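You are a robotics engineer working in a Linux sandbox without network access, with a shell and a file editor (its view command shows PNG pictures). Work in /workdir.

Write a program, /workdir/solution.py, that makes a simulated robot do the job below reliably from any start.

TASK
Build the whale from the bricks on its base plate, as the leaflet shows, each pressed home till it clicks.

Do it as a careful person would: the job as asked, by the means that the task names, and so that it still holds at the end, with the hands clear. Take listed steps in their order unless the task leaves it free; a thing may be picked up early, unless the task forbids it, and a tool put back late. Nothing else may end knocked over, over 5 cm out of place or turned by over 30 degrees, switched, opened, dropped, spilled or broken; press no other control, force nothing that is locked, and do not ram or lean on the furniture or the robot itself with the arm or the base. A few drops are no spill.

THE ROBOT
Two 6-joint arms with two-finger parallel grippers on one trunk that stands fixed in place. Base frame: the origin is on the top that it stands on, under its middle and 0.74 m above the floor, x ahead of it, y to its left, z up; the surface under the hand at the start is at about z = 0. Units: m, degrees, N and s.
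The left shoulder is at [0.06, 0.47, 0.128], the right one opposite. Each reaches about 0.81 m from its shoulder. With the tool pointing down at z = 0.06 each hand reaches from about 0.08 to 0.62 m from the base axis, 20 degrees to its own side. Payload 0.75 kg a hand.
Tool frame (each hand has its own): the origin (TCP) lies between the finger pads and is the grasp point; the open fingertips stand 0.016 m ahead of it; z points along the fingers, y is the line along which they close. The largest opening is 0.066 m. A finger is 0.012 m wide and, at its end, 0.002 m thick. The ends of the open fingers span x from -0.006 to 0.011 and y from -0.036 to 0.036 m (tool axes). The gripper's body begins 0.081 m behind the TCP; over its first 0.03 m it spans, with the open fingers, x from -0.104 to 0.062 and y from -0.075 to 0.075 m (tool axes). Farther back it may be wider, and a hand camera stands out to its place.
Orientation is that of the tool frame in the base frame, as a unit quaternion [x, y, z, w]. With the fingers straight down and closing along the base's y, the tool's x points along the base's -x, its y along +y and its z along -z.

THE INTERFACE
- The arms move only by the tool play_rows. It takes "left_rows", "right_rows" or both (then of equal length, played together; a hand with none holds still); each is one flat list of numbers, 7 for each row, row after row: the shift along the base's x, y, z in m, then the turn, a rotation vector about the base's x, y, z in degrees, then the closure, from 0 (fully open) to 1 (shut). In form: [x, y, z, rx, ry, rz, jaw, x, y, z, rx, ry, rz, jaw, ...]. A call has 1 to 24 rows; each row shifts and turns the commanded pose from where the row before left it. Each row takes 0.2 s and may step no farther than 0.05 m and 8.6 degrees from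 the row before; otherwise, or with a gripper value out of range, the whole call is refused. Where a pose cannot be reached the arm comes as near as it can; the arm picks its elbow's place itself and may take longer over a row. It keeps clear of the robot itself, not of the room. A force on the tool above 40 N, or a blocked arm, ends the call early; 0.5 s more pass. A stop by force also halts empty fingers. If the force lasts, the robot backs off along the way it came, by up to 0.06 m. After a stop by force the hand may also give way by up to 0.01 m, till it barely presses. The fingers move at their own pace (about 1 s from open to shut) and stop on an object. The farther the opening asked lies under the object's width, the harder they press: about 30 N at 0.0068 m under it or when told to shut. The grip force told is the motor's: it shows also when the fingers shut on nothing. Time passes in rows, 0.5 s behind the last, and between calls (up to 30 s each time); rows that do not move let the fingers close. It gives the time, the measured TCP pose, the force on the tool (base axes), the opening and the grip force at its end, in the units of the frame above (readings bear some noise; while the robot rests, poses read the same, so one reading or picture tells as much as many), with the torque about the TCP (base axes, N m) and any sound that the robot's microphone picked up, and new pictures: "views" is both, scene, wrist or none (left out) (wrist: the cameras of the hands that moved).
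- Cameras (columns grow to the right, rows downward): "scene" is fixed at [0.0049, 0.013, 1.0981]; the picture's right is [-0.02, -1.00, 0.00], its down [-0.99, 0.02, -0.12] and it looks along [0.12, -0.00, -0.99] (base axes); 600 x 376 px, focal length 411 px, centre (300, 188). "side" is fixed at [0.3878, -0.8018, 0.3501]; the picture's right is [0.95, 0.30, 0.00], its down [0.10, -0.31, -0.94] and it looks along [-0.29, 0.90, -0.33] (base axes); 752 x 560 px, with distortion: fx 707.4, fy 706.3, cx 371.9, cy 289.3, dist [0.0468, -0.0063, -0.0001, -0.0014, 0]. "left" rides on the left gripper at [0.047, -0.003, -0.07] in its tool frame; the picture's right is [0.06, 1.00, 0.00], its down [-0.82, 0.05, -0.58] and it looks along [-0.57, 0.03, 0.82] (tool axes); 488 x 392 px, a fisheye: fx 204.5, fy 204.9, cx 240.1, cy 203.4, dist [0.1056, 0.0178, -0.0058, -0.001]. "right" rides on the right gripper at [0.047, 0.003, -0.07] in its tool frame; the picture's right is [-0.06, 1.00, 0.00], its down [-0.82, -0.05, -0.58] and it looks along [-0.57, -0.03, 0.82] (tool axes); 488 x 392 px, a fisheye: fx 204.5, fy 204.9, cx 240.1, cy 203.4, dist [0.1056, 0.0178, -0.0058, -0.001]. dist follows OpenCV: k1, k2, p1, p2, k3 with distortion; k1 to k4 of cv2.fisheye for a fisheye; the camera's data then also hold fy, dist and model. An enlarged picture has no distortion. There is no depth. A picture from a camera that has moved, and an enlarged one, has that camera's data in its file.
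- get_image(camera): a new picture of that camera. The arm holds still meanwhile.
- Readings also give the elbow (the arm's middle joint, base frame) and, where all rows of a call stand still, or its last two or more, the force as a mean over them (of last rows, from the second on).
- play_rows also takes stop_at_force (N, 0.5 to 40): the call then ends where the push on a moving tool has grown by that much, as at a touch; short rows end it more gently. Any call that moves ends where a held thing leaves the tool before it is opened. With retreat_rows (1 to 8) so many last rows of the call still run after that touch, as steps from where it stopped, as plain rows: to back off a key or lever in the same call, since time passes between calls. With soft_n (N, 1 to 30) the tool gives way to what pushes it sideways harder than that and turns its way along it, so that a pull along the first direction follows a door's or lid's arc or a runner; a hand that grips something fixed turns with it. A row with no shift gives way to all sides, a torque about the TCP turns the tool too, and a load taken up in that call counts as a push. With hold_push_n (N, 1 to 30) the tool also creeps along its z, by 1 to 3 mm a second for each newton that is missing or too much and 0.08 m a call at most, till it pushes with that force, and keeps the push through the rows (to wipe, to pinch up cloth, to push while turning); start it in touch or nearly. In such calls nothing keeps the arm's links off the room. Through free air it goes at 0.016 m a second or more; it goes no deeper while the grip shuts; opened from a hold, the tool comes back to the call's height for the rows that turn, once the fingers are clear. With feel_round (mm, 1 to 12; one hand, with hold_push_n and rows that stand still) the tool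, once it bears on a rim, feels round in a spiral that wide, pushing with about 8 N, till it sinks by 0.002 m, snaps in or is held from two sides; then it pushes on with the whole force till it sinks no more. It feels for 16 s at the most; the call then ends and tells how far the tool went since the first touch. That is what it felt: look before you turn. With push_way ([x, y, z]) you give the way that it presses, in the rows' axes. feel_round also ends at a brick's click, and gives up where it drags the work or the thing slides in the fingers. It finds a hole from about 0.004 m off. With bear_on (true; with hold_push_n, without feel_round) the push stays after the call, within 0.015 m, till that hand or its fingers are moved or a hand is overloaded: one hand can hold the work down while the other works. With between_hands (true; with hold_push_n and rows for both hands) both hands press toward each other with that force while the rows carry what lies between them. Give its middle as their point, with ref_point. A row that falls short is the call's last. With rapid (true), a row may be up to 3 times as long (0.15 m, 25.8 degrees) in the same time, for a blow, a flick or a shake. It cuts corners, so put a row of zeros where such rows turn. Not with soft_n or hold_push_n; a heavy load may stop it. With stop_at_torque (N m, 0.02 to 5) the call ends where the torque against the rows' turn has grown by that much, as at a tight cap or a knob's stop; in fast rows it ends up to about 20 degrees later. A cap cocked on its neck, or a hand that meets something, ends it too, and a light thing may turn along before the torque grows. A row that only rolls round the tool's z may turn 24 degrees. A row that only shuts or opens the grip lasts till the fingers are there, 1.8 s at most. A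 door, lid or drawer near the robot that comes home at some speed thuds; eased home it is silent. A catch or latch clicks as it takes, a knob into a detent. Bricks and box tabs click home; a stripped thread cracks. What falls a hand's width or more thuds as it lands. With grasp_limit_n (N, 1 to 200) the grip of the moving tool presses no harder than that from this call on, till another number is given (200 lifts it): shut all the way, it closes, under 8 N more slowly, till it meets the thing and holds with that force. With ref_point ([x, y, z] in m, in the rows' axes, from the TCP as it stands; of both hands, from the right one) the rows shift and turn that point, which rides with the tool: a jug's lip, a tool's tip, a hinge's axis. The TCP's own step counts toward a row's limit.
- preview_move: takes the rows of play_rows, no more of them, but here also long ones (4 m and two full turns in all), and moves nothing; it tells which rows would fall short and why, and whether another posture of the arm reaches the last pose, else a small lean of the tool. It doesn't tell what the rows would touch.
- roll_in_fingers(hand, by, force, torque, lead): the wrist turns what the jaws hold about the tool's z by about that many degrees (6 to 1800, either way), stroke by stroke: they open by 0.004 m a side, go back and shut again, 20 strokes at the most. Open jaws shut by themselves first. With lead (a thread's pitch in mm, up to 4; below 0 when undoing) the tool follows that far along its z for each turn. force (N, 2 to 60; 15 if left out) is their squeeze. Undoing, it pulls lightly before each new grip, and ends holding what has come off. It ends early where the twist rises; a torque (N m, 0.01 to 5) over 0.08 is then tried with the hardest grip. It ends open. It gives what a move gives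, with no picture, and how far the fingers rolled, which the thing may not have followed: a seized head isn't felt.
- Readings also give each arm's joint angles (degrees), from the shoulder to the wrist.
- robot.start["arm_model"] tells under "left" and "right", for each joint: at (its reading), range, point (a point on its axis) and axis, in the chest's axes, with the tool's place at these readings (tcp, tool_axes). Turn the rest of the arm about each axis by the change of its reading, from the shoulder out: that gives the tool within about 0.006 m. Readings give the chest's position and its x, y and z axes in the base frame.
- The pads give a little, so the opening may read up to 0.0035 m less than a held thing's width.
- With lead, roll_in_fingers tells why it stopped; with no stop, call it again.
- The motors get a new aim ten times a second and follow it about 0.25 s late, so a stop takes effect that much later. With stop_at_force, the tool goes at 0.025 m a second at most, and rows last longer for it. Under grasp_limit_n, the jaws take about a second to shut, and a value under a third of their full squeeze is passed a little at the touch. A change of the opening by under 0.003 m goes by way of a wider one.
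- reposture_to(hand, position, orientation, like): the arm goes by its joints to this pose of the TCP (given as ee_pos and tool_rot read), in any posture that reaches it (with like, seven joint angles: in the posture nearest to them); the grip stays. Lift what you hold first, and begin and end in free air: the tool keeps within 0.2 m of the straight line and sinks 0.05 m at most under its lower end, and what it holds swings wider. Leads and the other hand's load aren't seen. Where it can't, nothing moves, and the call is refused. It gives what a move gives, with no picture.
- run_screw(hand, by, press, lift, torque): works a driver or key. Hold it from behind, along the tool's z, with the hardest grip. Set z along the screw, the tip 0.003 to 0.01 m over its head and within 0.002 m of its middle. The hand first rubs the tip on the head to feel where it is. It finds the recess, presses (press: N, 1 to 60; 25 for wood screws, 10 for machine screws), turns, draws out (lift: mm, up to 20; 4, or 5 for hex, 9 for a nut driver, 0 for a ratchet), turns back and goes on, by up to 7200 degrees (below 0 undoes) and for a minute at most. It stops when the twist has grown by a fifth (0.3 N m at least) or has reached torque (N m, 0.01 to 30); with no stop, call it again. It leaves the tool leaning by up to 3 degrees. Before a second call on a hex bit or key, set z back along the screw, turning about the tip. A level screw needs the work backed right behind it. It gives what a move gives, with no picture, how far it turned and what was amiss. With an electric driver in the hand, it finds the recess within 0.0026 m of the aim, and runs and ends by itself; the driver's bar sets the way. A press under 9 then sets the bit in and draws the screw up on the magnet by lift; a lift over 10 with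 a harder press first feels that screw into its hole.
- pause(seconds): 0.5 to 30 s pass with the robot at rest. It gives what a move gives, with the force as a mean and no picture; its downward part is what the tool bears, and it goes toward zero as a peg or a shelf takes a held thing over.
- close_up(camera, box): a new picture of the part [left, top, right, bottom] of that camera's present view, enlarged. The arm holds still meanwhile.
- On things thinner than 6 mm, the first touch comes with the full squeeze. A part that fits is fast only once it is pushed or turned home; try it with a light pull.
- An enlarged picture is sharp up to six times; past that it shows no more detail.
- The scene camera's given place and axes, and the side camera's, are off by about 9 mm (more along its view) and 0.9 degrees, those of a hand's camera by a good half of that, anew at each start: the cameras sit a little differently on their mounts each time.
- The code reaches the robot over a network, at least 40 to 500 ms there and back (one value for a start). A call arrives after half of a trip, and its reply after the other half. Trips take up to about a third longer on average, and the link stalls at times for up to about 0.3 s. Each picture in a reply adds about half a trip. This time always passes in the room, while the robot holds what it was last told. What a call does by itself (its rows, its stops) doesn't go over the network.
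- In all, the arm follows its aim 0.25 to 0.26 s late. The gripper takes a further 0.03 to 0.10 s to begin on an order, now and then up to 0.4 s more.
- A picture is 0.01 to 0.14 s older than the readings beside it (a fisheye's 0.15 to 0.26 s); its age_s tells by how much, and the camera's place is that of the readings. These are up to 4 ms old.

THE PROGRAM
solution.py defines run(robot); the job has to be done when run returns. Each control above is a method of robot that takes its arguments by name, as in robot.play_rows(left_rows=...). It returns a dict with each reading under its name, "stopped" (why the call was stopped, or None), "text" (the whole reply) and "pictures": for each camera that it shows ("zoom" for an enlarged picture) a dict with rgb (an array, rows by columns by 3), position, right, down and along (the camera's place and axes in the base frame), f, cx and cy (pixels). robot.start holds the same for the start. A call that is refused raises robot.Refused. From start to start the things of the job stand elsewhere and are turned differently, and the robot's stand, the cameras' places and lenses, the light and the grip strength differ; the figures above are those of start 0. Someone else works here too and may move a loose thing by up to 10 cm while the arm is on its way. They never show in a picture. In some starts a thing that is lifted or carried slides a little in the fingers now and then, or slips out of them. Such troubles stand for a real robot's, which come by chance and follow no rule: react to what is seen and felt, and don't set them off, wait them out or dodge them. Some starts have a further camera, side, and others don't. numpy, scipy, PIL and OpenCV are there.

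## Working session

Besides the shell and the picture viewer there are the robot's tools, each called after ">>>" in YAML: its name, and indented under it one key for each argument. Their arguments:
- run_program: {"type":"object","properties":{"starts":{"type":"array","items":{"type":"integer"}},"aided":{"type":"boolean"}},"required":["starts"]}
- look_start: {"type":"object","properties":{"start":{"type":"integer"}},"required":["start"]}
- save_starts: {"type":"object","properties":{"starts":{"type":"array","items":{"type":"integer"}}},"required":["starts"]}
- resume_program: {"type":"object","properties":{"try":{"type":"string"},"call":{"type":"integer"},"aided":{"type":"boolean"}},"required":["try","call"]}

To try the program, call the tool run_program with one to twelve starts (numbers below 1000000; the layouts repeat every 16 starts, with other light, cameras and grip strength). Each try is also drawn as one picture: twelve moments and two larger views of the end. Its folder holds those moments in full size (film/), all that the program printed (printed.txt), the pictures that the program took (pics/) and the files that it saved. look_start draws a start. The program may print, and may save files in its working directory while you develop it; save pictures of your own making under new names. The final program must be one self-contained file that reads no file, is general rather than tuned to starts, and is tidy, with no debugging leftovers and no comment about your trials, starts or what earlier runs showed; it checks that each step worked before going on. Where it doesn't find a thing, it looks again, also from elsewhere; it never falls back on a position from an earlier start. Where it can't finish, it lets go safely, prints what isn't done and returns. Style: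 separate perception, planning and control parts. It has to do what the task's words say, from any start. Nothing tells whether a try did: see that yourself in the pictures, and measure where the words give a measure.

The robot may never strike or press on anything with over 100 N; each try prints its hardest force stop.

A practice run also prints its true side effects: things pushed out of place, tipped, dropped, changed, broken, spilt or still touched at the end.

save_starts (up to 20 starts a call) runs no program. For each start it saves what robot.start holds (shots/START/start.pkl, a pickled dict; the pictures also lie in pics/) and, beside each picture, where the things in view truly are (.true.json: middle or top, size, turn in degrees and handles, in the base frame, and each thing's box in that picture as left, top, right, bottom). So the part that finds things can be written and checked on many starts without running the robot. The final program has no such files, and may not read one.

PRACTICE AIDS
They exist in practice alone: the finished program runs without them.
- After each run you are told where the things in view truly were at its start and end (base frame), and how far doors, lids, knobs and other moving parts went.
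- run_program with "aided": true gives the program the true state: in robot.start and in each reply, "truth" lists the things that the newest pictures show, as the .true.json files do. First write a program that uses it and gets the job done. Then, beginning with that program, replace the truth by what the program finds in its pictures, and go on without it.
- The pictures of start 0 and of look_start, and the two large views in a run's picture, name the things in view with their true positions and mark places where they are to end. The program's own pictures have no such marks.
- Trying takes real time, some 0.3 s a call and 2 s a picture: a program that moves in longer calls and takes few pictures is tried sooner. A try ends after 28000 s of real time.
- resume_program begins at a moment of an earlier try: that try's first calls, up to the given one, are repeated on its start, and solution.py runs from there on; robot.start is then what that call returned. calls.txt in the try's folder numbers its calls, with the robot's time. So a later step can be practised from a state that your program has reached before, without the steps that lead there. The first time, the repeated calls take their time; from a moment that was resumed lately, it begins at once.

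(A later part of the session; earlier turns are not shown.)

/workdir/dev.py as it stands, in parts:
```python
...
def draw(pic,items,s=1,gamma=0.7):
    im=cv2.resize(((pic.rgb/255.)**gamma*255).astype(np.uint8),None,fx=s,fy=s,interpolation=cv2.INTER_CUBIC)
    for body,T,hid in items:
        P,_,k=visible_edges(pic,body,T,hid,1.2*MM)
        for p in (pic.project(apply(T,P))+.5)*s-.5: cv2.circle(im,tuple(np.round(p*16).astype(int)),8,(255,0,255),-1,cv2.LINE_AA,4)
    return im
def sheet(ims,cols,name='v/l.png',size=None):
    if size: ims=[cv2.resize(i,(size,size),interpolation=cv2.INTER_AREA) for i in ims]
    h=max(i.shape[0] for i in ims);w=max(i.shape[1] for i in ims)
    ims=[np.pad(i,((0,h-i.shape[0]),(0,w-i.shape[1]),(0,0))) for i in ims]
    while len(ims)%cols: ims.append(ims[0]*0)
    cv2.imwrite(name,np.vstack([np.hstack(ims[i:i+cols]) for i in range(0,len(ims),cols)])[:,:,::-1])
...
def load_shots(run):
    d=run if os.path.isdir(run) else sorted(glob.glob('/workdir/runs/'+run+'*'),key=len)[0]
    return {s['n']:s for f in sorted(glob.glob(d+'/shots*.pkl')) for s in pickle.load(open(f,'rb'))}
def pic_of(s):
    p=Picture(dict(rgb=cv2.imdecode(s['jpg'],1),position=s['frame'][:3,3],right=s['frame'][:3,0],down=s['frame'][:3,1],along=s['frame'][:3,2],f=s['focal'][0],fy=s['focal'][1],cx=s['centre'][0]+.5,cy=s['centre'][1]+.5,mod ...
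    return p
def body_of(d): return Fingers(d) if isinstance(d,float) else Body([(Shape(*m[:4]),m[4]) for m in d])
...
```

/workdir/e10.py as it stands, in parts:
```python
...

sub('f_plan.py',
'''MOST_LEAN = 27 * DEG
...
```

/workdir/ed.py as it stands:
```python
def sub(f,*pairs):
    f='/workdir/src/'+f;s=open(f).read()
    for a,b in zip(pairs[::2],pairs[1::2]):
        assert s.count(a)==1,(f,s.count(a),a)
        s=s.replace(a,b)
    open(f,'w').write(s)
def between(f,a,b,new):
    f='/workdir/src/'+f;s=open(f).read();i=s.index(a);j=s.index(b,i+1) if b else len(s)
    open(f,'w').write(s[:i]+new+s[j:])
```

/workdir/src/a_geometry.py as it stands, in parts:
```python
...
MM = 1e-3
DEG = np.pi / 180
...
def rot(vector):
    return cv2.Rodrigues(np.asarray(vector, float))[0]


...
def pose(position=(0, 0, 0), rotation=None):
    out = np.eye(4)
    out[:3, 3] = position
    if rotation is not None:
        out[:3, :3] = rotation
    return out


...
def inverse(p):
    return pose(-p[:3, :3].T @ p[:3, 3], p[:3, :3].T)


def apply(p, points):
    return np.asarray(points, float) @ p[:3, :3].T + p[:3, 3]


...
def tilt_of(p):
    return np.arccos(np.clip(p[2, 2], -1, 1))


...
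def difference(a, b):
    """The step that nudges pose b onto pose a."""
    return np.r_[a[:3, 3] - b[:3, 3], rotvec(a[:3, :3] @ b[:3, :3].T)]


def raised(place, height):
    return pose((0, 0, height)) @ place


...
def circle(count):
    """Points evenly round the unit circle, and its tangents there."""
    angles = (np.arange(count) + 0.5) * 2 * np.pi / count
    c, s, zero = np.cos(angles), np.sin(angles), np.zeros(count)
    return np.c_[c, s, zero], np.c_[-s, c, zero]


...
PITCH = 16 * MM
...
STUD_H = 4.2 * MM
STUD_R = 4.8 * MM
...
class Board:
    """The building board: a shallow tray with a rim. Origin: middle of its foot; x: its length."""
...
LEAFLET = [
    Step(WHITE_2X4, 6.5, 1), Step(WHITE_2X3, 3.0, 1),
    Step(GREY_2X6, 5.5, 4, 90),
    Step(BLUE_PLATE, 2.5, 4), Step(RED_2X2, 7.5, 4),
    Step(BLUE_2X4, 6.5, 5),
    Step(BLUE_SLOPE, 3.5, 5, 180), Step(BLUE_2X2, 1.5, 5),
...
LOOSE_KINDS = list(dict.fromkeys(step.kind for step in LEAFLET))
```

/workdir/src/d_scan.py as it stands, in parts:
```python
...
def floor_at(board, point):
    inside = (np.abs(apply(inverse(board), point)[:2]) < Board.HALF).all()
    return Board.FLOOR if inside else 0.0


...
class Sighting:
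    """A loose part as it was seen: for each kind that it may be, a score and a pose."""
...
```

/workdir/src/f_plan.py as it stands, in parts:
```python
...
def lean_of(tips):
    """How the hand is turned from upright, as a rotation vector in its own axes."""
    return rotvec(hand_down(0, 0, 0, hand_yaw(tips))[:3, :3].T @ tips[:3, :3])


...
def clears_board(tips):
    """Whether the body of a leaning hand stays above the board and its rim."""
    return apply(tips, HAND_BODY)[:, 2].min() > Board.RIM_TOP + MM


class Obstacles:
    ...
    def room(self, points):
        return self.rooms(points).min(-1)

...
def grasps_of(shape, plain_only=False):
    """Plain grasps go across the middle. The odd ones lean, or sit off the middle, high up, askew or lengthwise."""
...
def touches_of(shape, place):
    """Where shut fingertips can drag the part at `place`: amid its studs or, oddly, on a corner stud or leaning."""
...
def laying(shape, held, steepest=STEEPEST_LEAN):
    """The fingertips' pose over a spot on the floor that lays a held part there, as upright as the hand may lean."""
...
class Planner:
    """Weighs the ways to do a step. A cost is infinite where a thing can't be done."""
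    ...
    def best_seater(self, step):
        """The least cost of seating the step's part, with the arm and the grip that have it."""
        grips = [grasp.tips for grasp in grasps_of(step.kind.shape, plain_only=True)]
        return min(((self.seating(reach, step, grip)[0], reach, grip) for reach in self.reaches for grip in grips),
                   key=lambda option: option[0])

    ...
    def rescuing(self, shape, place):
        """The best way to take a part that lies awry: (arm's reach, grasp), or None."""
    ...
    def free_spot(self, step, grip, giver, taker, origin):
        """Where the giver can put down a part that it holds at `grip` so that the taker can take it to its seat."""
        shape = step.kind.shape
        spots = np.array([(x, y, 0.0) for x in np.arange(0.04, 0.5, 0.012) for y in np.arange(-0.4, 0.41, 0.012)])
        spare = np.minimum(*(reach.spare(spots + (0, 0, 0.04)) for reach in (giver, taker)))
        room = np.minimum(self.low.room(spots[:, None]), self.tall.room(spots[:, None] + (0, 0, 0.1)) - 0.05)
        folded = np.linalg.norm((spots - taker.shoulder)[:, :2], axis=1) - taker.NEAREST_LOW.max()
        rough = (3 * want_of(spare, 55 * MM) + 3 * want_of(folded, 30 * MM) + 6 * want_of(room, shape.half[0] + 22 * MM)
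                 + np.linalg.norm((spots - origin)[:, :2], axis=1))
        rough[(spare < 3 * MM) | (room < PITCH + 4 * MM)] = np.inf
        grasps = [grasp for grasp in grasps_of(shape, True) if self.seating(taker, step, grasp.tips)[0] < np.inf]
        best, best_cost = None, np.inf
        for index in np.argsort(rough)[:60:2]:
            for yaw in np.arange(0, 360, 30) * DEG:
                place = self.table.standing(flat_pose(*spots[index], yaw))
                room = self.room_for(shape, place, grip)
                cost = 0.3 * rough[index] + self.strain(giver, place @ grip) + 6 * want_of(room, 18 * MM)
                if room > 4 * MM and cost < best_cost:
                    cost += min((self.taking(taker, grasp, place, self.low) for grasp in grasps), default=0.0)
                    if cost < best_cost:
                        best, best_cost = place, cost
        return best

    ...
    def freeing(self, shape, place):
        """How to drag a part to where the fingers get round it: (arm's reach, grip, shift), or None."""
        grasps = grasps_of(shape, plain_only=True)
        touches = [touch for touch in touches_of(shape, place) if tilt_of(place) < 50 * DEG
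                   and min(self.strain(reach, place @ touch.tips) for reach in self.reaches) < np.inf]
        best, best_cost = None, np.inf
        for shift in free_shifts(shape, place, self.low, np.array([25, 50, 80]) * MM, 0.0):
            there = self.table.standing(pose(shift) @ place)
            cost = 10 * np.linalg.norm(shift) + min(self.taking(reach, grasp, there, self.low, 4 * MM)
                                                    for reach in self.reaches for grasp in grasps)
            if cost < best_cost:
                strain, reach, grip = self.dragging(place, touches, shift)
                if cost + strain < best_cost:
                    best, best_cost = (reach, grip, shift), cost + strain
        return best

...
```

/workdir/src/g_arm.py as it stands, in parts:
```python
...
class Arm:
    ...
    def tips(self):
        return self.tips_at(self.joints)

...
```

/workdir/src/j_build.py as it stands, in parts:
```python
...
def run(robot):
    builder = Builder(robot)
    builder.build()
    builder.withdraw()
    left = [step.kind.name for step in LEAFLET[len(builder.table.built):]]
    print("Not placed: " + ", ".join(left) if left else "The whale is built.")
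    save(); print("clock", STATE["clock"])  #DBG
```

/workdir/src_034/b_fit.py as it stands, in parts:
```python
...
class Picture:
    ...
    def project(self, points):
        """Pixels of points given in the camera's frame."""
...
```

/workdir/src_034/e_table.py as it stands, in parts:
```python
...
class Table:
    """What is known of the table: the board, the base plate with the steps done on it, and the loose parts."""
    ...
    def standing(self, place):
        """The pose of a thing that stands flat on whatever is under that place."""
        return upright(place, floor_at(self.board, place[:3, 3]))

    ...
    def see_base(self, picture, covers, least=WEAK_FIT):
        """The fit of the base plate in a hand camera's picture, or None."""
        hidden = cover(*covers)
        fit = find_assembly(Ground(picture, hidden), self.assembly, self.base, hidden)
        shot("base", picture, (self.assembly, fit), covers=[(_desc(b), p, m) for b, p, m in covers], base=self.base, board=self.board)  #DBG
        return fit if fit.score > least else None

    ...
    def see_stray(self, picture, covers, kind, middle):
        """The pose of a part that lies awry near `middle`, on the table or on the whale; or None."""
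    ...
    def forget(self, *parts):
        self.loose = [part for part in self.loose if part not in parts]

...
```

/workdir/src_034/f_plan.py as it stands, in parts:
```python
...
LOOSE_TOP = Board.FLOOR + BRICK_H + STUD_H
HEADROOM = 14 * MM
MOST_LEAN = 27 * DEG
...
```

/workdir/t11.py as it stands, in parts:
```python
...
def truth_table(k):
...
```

```bash
cd /workdir && python3 -c "
from ed import *
sub('i_handle.py','laying(kind.shape, arm.held, 0.0), LOOSE_TOP + HEADROOM - place[2, 3]))','laying(kind.shape, arm.held, MOST_LEAN), LOOSE_TOP + HEADROOM - place[2, 3]))')
" && cat > t56.py <<'EOF'
from t11 import *
import sys
rng=np.random.default_rng(int(sys.argv[1]))
if sys.argv[1]=='0':
  for k in LOOSE_KINDS:
    for g in grasps_of(k.shape):
        G=g.tips@pose(rotation=rot((0.1,0,0)));d=difference(laying(k.shape,inverse(G)),G)
        assert np.abs(d[[0,1]]).max()<1e-6 and np.abs(d[3:]).max()<.04,(k.name,d)
def rest(sh,R,xy,tb):
    pts=np.r_[sh.corners,np.c_[sh.studs,np.full(len(sh.studs),sh.height+STUD_H)]]
    P=pose(rotation=R)@pose((0,0,-sh.height/2));P=pose((*xy,0))@P
    return raised(P,floor_at(tb.board,np.r_[xy,0])-apply(P,pts)[:,2].min())
from scipy.spatial import ConvexHull
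def topple(sh,R):
    pts=np.r_[sh.corners,np.concatenate([np.c_[sh.studs,np.full(len(sh.studs),sh.height+STUD_H)]+c*STUD_R for c in circle(8)[0]])]-(-.002*(sh.form=='slope'),0,sh.height*(.7 if sh.height<.01 else .55))
    h=lambda R:-(pts@R[2]).min()
    for _ in range(400):
        o=min((rot(a*.01)@R for a in circle(32)[0]),key=h)
        if h(o)>=h(R): break
        R=o
    return R
for n in range(int(sys.argv[2])):
    k=rng.integers(16);tb,Rs=truth_table(k);i=rng.integers(12)
    for s in LEAFLET[:i+1]:
        c=[p for p in tb.loose if p.kind is s.kind];tb.forget(*c[:1])
    tb.built=LEAFLET[:i];s=LEAFLET[i];sh=s.kind.shape;P=Planner(tb,Rs)
    while True:
        R=topple(sh,Rotation.random(random_state=rng).as_matrix())
        if R[2,2]<.5: break
    while True:
        xy=rng.uniform((.15,-.3),(.4,.3))
        if P.low.room(np.r_[xy,0][None])>sh.half[0]+.006: break
    o='%d %s:'%(k,s.kind.name);t0=time.process_time()
    for it in range(4):
        pl=rest(sh,R,xy,tb);o+=' [%.0f]'%(tilt_of(pl)/DEG)
        if pl[2,2]>.9: break
        w=P.rescuing(sh,pl)
        if w is None: o+=' NOGRASP';break
        r,g=w;held=inverse(g.tips)
        for st in (STEEPEST_LEAN,STEEPEST_LEAN-12*DEG,MOST_LEAN):
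            grip=laying(sh,held,st);f=P.free_spot(s,grip,r,P.best_seater(s)[1],pl[:3,3])
            if f is not None: break
            o+='!'
        if f is None: o+=' NOSPOT';break
        L=f@grip@held;o+=' w%.0f %.0f>%.0f =%.0f'%(g.width/MM,lean_of(pl@g.tips)[1]/DEG,lean_of(grip)[1]/DEG,tilt_of(L)/DEG)
        R=topple(sh,L[:3,:3]);xy=L[:2,3]
    print(o,'t%.0f'%(time.process_time()-t0),flush=True)
EOF
export OMP_NUM_THREADS=1; (timeout 500 python3 t56.py 0 20 > v/a.txt 2>&1 & timeout 500 python3 t56.py 1 20 > v/b.txt 2>&1; wait); cat v/a.txt v/b.txt
```

```text
13 blue 2x2 brick: [90] w32 -49>27 =14 [0] t1
15 grey 2x4 plate: [180] w32 43>-63 =74 [0] t1
12 grey 2x4 plate: [180] w32 43>-63 =74 [0] t1
0 white 2x3 brick: [90] w32 -49>27 =14 [0] t1
6 blue 2x4 brick: [180] w32 43>-63 =74 [90] w32 49>-27 =14 [0] t2
6 blue sloped brick: [128] w32 25>-55 =48 [0] t0
13 blue 2x4 brick: [180] w32 43>-63 =74 [90] w32 49>-27 =14 [0] t1
5 white round plate: [89] w32 -49>27 =13 [0] t0
13 white 2x4 brick: [180] w64 43>-59 =78 [90] w64 -49>27 =14 [0] t1
6 blue sloped brick: [140] w32 43>-55 =42 [0] t0
10 blue 2x4 brick: [180] w32 -49>61 =70 [70] w32 49>-21 =0 [0] t1
9 white 2x4 brick: [90] w64 -49>27 =14 [0] t1
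1 white 2x4 brick: [180] w32 -49>61 =70 [70] w32 43>-27 =0 [0] t1
8 white round plate: [180] w32 43>-55 =82 [90]!! w32 -25>27 =38 [0] t1
15 blue 2x4 plate: [180] w32 43>-63 =74 [0] t1
5 red 2x2 plate: [180] w32 38>-59 =83 [90] w32 -49>27 =14 [0] t1
3 light blue round brick: [180] w32 43>-57 =80 [90] w32 -49>27 =14 [0] t1
0 blue 2x4 brick: [90] w64 -49>27 =14 [0] t1
13 blue sloped brick: [90] w32 12>-54 =24 [0] t0
0 blue 2x4 brick: [90] w64 -25>45 =20 [0] t1
7 blue sloped brick: [90] w32 25>-45 =20 [0] t0
13 blue sloped brick: [90] w32 -49>27 =14 [0] t0
11 white round plate: [180] w32 43>-55 =82 [90] w32 -49>27 =14 [0] t1
11 blue sloped brick: [90] w32 -25>43 =22 [0] t0
5 light blue round brick: [90] w32 -25>45 =20 [0] t0
10 light blue round brick: [180] w32 43>-55 =82 [90] w32 -49>27 =14 [0] t1
7 grey 2x6 plate: [104] NOGRASP t0
4 grey 2x6 plate: [90] NOGRASP t0
2 red 2x2 plate: [180]!! w32 38>-27 =115 [180]! w32 38>-51 =91 [90]!! w32 -25>27 =38 [0] t3
14 blue sloped brick: [90] w32 -25>43 =22 [0] t0
3 blue 2x2 brick: [90] w32 -49>27 =14 [0] t1
0 grey 2x6 plate: [180] w32 -49>59 =72 [0] t1
15 grey 2x4 plate: [180] w32 -49>59 =72 [0] t1
12 blue 2x4 plate: [90] w32 -25>45 =20 [0] t1
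7 white round plate: [180] w32 43>-55 =82 [90] w32 -49>27 =14 [0] t1
5 grey 2x6 plate: [90] NOGRASP t0
1 blue 2x2 brick: [90] w32 -25>45 =20 [0] t0
8 blue sloped brick: [140]!! w32 -43>27 =70 [140]! w32 25>-51 =64 [140]!! w32 12>-27 =101 [140]! w32 38>-51 =51 t3
11 grey 2x6 plate: [180] w32 25>-63 =92 [92] w32 -49>27 =16 [0] t1
10 blue 2x4 plate: [90] w64 -49>27 =14 [0] t1
```

```bash
cd /workdir && grep -n -A4 "^def floor_at" src/d_scan.py && python3 - <<'EOF'
from ed import *
sub('f_plan.py','''        touches = [touch for touch in touches_of(shape, place) if tilt_of(place) < 50 * DEG
                   and min(''','''        touches = [touch for touch in touches_of(shape, place)
                   if min(''',
'''        rough[(spare < 3 * MM) | (room < PITCH + 4 * MM)] = np.inf
''','''        rough[(spare < 3 * MM) | (room < PITCH + 4 * MM)] = np.inf
        if not clears_board(grip):
            rough[[floor_at(self.table.board, spot) < Board.FLOOR for spot in spots]] = np.inf
''')
EOF
cat > t57.py <<'EOF'
from dev import *
import dev
import sys
# re-run see_stray on stored shots, compare with the stored fit
KINDS={k.name:k for k in LOOSE_KINDS};OUT=[]
for a in sys.argv[2:]:
    run,*ns=a.split(':')
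    for n,s in load_shots(run).items():
        it=[i for i in s['items'] if i[0]=='stray']
        if not it or (ns and str(n) not in ns): continue
        e=s['extra'];p=pic_of(s);tb=Table();tb.base=e['base'];tb.board=e['board']
        L=open('runs/%s/log.txt'%run).read().split('\n')
        i=[k for k,l in enumerate(L) if ' #%d '%n in l][0]
        w=[l for l in L[:i] if '==== STEP' in l][-1].split(None,4)
        tb.built=LEAFLET[:int(w[3])];kind=KINDS[w[4]]
        covers=[(body_of(b),T,m) for b,T,m in e['covers']]
        for t,b,T,sc in s['items']:
            if t=='scan' and sc>Sighting.CLEAR: covers.append((body_of(b),T,3*MM))
        if 'middle' in e: mid=e['middle']
        else:
            f=tb.see_base(p,covers,.3)
            if f is None: continue
            tb.base=tb.standing(p.frame@f.pose);mid=tb.base[:3,3]
        t0=time.process_time();F=[]
        dev.shot=lambda tag,pic,*items,**k: F.append(items[0][1])
        tb.see_stray(p,covers,kind,mid);f=F[-1];old=p.frame@it[0][2];new=p.frame@f.pose
        c=(0,0,kind.shape.height/2)
        print(run[9:],n,kind.name,'old %.2f t%.0f new %.2f t%.0f n%d d%.0f'%(it[0][3],tilt_of(old)/DEG,f.score,tilt_of(new)/DEG,f.count,np.linalg.norm(apply(old,c)-apply(new,c))/MM),'%.0fs'%(time.process_time()-t0),flush=True)
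        OUT.append((run,n,kind.name,f.pose,f.score,it[0][2],it[0][3]));pickle.dump(OUT,open('v/%s.pkl'%sys.argv[1],'wb'))
EOF
grep -ac " stray " runs/031_*/log.txt | sed 's/runs.031_start//;s/.log.txt//' | tr '\n' ' '; for s in 1 10 13 16 92; do echo; echo -n "$s: "; grep -a -B12 " stray " runs/031_start$s/log.txt | grep -a " #[0-9]* \| stray " | awk '/#/{n=$2} /stray 0/{printf "%s(%s) ", n, $3}'; done
```

```text
190:def floor_at(board, point):
191-    inside = (np.abs(apply(inverse(board), point)[:2]) < Board.HALF).all()
192-    return Board.FLOOR if inside else 0.0
193-
194-
1:8 10:16 13:24 14:7 16:5 2:1 22:10 3:7 4:10 5:11 91:8 92:15 
1: #70(0.52) #73(0.53) #76(0.46) #79(0.43) #82(0.32) #83(0.54) #86(0.44) #89(0.47) 
10: #19(0.62) #32(0.61) #35(0.65) #38(0.57) #51(0.70) #55(0.74) #67(0.41) #68(0.65) #71(0.65) #74(0.58) #90(0.44) #93(0.28) #94(0.22) #95(0.00) #96(0.26) #97(0.21) 
13: #11(0.67) #15(0.56) #31(0.63) #44(0.63) #53(0.46) #58(0.70) #70(0.30) #71(0.46) #74(0.44) #77(0.34) #78(0.41) #79(0.00) #80(0.00) #81(0.00) #82(0.00) #83(0.00) #84(0.00) #85(0.00) #99(0.00) #100(0.00) #101(0.65) #104(0.56) #107(0.50) #110(0.56) 
16: #29(0.67) #102(0.52) #105(0.48) #140(0.43) #143(0.44) 
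92: #39(0.62) #52(0.44) #55(0.42) #58(0.53) #61(0.55) #64(0.45) #71(0.00) #72(0.35) #73(0.00) #74(0.00) #75(0.31) #76(0.19) #77(0.35) #78(0.38) #79(0.00) 
```

```bash
cd /workdir && export OMP_NUM_THREADS=1; (timeout 570 python3 t57.py a 031_start1:70:73:76:79:83 031_start10:90:93:94 031_start16:102:105:140:143 031_start5:88 > v/a.txt 2>&1 & timeout 570 python3 t57.py b 031_start13:70:71:74:78:101:104:107:110 031_start92:52:55:58:61:64:77 > v/b.txt 2>&1; wait); cat v/a.txt v/b.txt
```

```text
1 70 red 2x2 plate old 0.52 t99 new 0.31 t99 n278 d9 7s
1 73 red 2x2 plate old 0.53 t101 new 0.53 t67 n131 d14 7s
1 76 red 2x2 plate old 0.46 t98 new 0.41 t16 n251 d15 7s
1 79 red 2x2 plate old 0.43 t94 new 0.37 t32 n238 d11 7s
1 83 red 2x2 plate old 0.54 t47 new 0.54 t48 n147 d25 4s
10 90 light blue round brick old 0.44 t94 new 0.45 t70 n247 d79 5s
10 93 light blue round brick old 0.28 t29 new 0.58 t62 n238 d86 6s
10 94 light blue round brick old 0.22 t67 new 0.44 t1 n157 d99 5s
16 102 blue sloped brick old 0.52 t48 new 0.57 t48 n155 d8 2s
16 105 blue sloped brick old 0.48 t38 new 0.51 t139 n348 d1 5s
16 140 grey 2x4 plate old 0.43 t76 new 0.60 t177 n492 d108 2s
16 143 grey 2x4 plate old 0.44 t7 new 0.61 t177 n541 d2 2s
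5 88 light blue round brick old 0.51 t92 new 0.53 t93 n168 d23 2s
13 70 light blue round brick old 0.30 t6 new 0.67 t180 n212 d4 0s
13 71 light blue round brick old 0.46 t56 new 0.67 t179 n221 d46 0s
13 74 light blue round brick old 0.44 t1 new 0.67 t179 n223 d1 0s
13 78 light blue round brick old 0.41 t1 new 0.72 t179 n215 d1 0s
13 101 blue sloped brick old 0.65 t25 new 0.73 t6 n138 d19 1s
13 104 blue sloped brick old 0.56 t69 new 0.58 t81 n212 d19 5s
13 107 blue sloped brick old 0.50 t93 new 0.43 t85 n85 d6 13s
13 110 blue sloped brick old 0.56 t65 new 0.70 t115 n259 d21 10s
92 52 blue sloped brick old 0.44 t93 new 0.48 t139 n344 d11 17s
92 55 blue sloped brick old 0.42 t72 new 0.54 t140 n344 d10 8s
92 58 blue sloped brick old 0.53 t87 new 0.55 t14 n241 d27 2s
92 61 blue sloped brick old 0.55 t67 new 0.54 t139 n338 d14 9s
92 64 blue sloped brick old 0.45 t41 new 0.58 t140 n338 d4 10s
92 77 light blue round brick old 0.35 t93 new 0.58 t81 n246 d14 1s
```

```bash
cd /workdir && cat > t58.py <<'EOF'
from dev import *
import sys
KINDS={k.name:k for k in LOOSE_KINDS};ims=[];C={}
want=sys.argv[2:]
for f in sys.argv[1].split(','):
  for run,n,k,T,sc,T0,s0 in pickle.load(open('v/%s.pkl'%f,'rb')):
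    if want and '%s:%d'%(run[9:],n) not in want: continue
    if run not in C: C[run]=load_shots(run)
    p=pic_of(C[run][n]);im=draw(p,[(KINDS[k].body,T,None)],2)
    c=np.clip(p.project(T[None,:3,3])[0]*2,220,976-220).astype(int) if sc>0 else (488,488)
    im=cv2.resize(im[c[1]-220:c[1]+220,c[0]-220:c[0]+220],(330,330),interpolation=cv2.INTER_AREA)
    cv2.putText(im,'%s:%d %.2f'%(run[9:],n,sc),(3,14),0,.5,(255,255,0),1);ims.append(im)
sheet(ims,4)
EOF
python3 t58.py a,b 1:70 1:73 1:76 1:83 10:90 10:93 16:102 5:88 13:101 13:110 92:58 92:77
```

```text
(no output)
```

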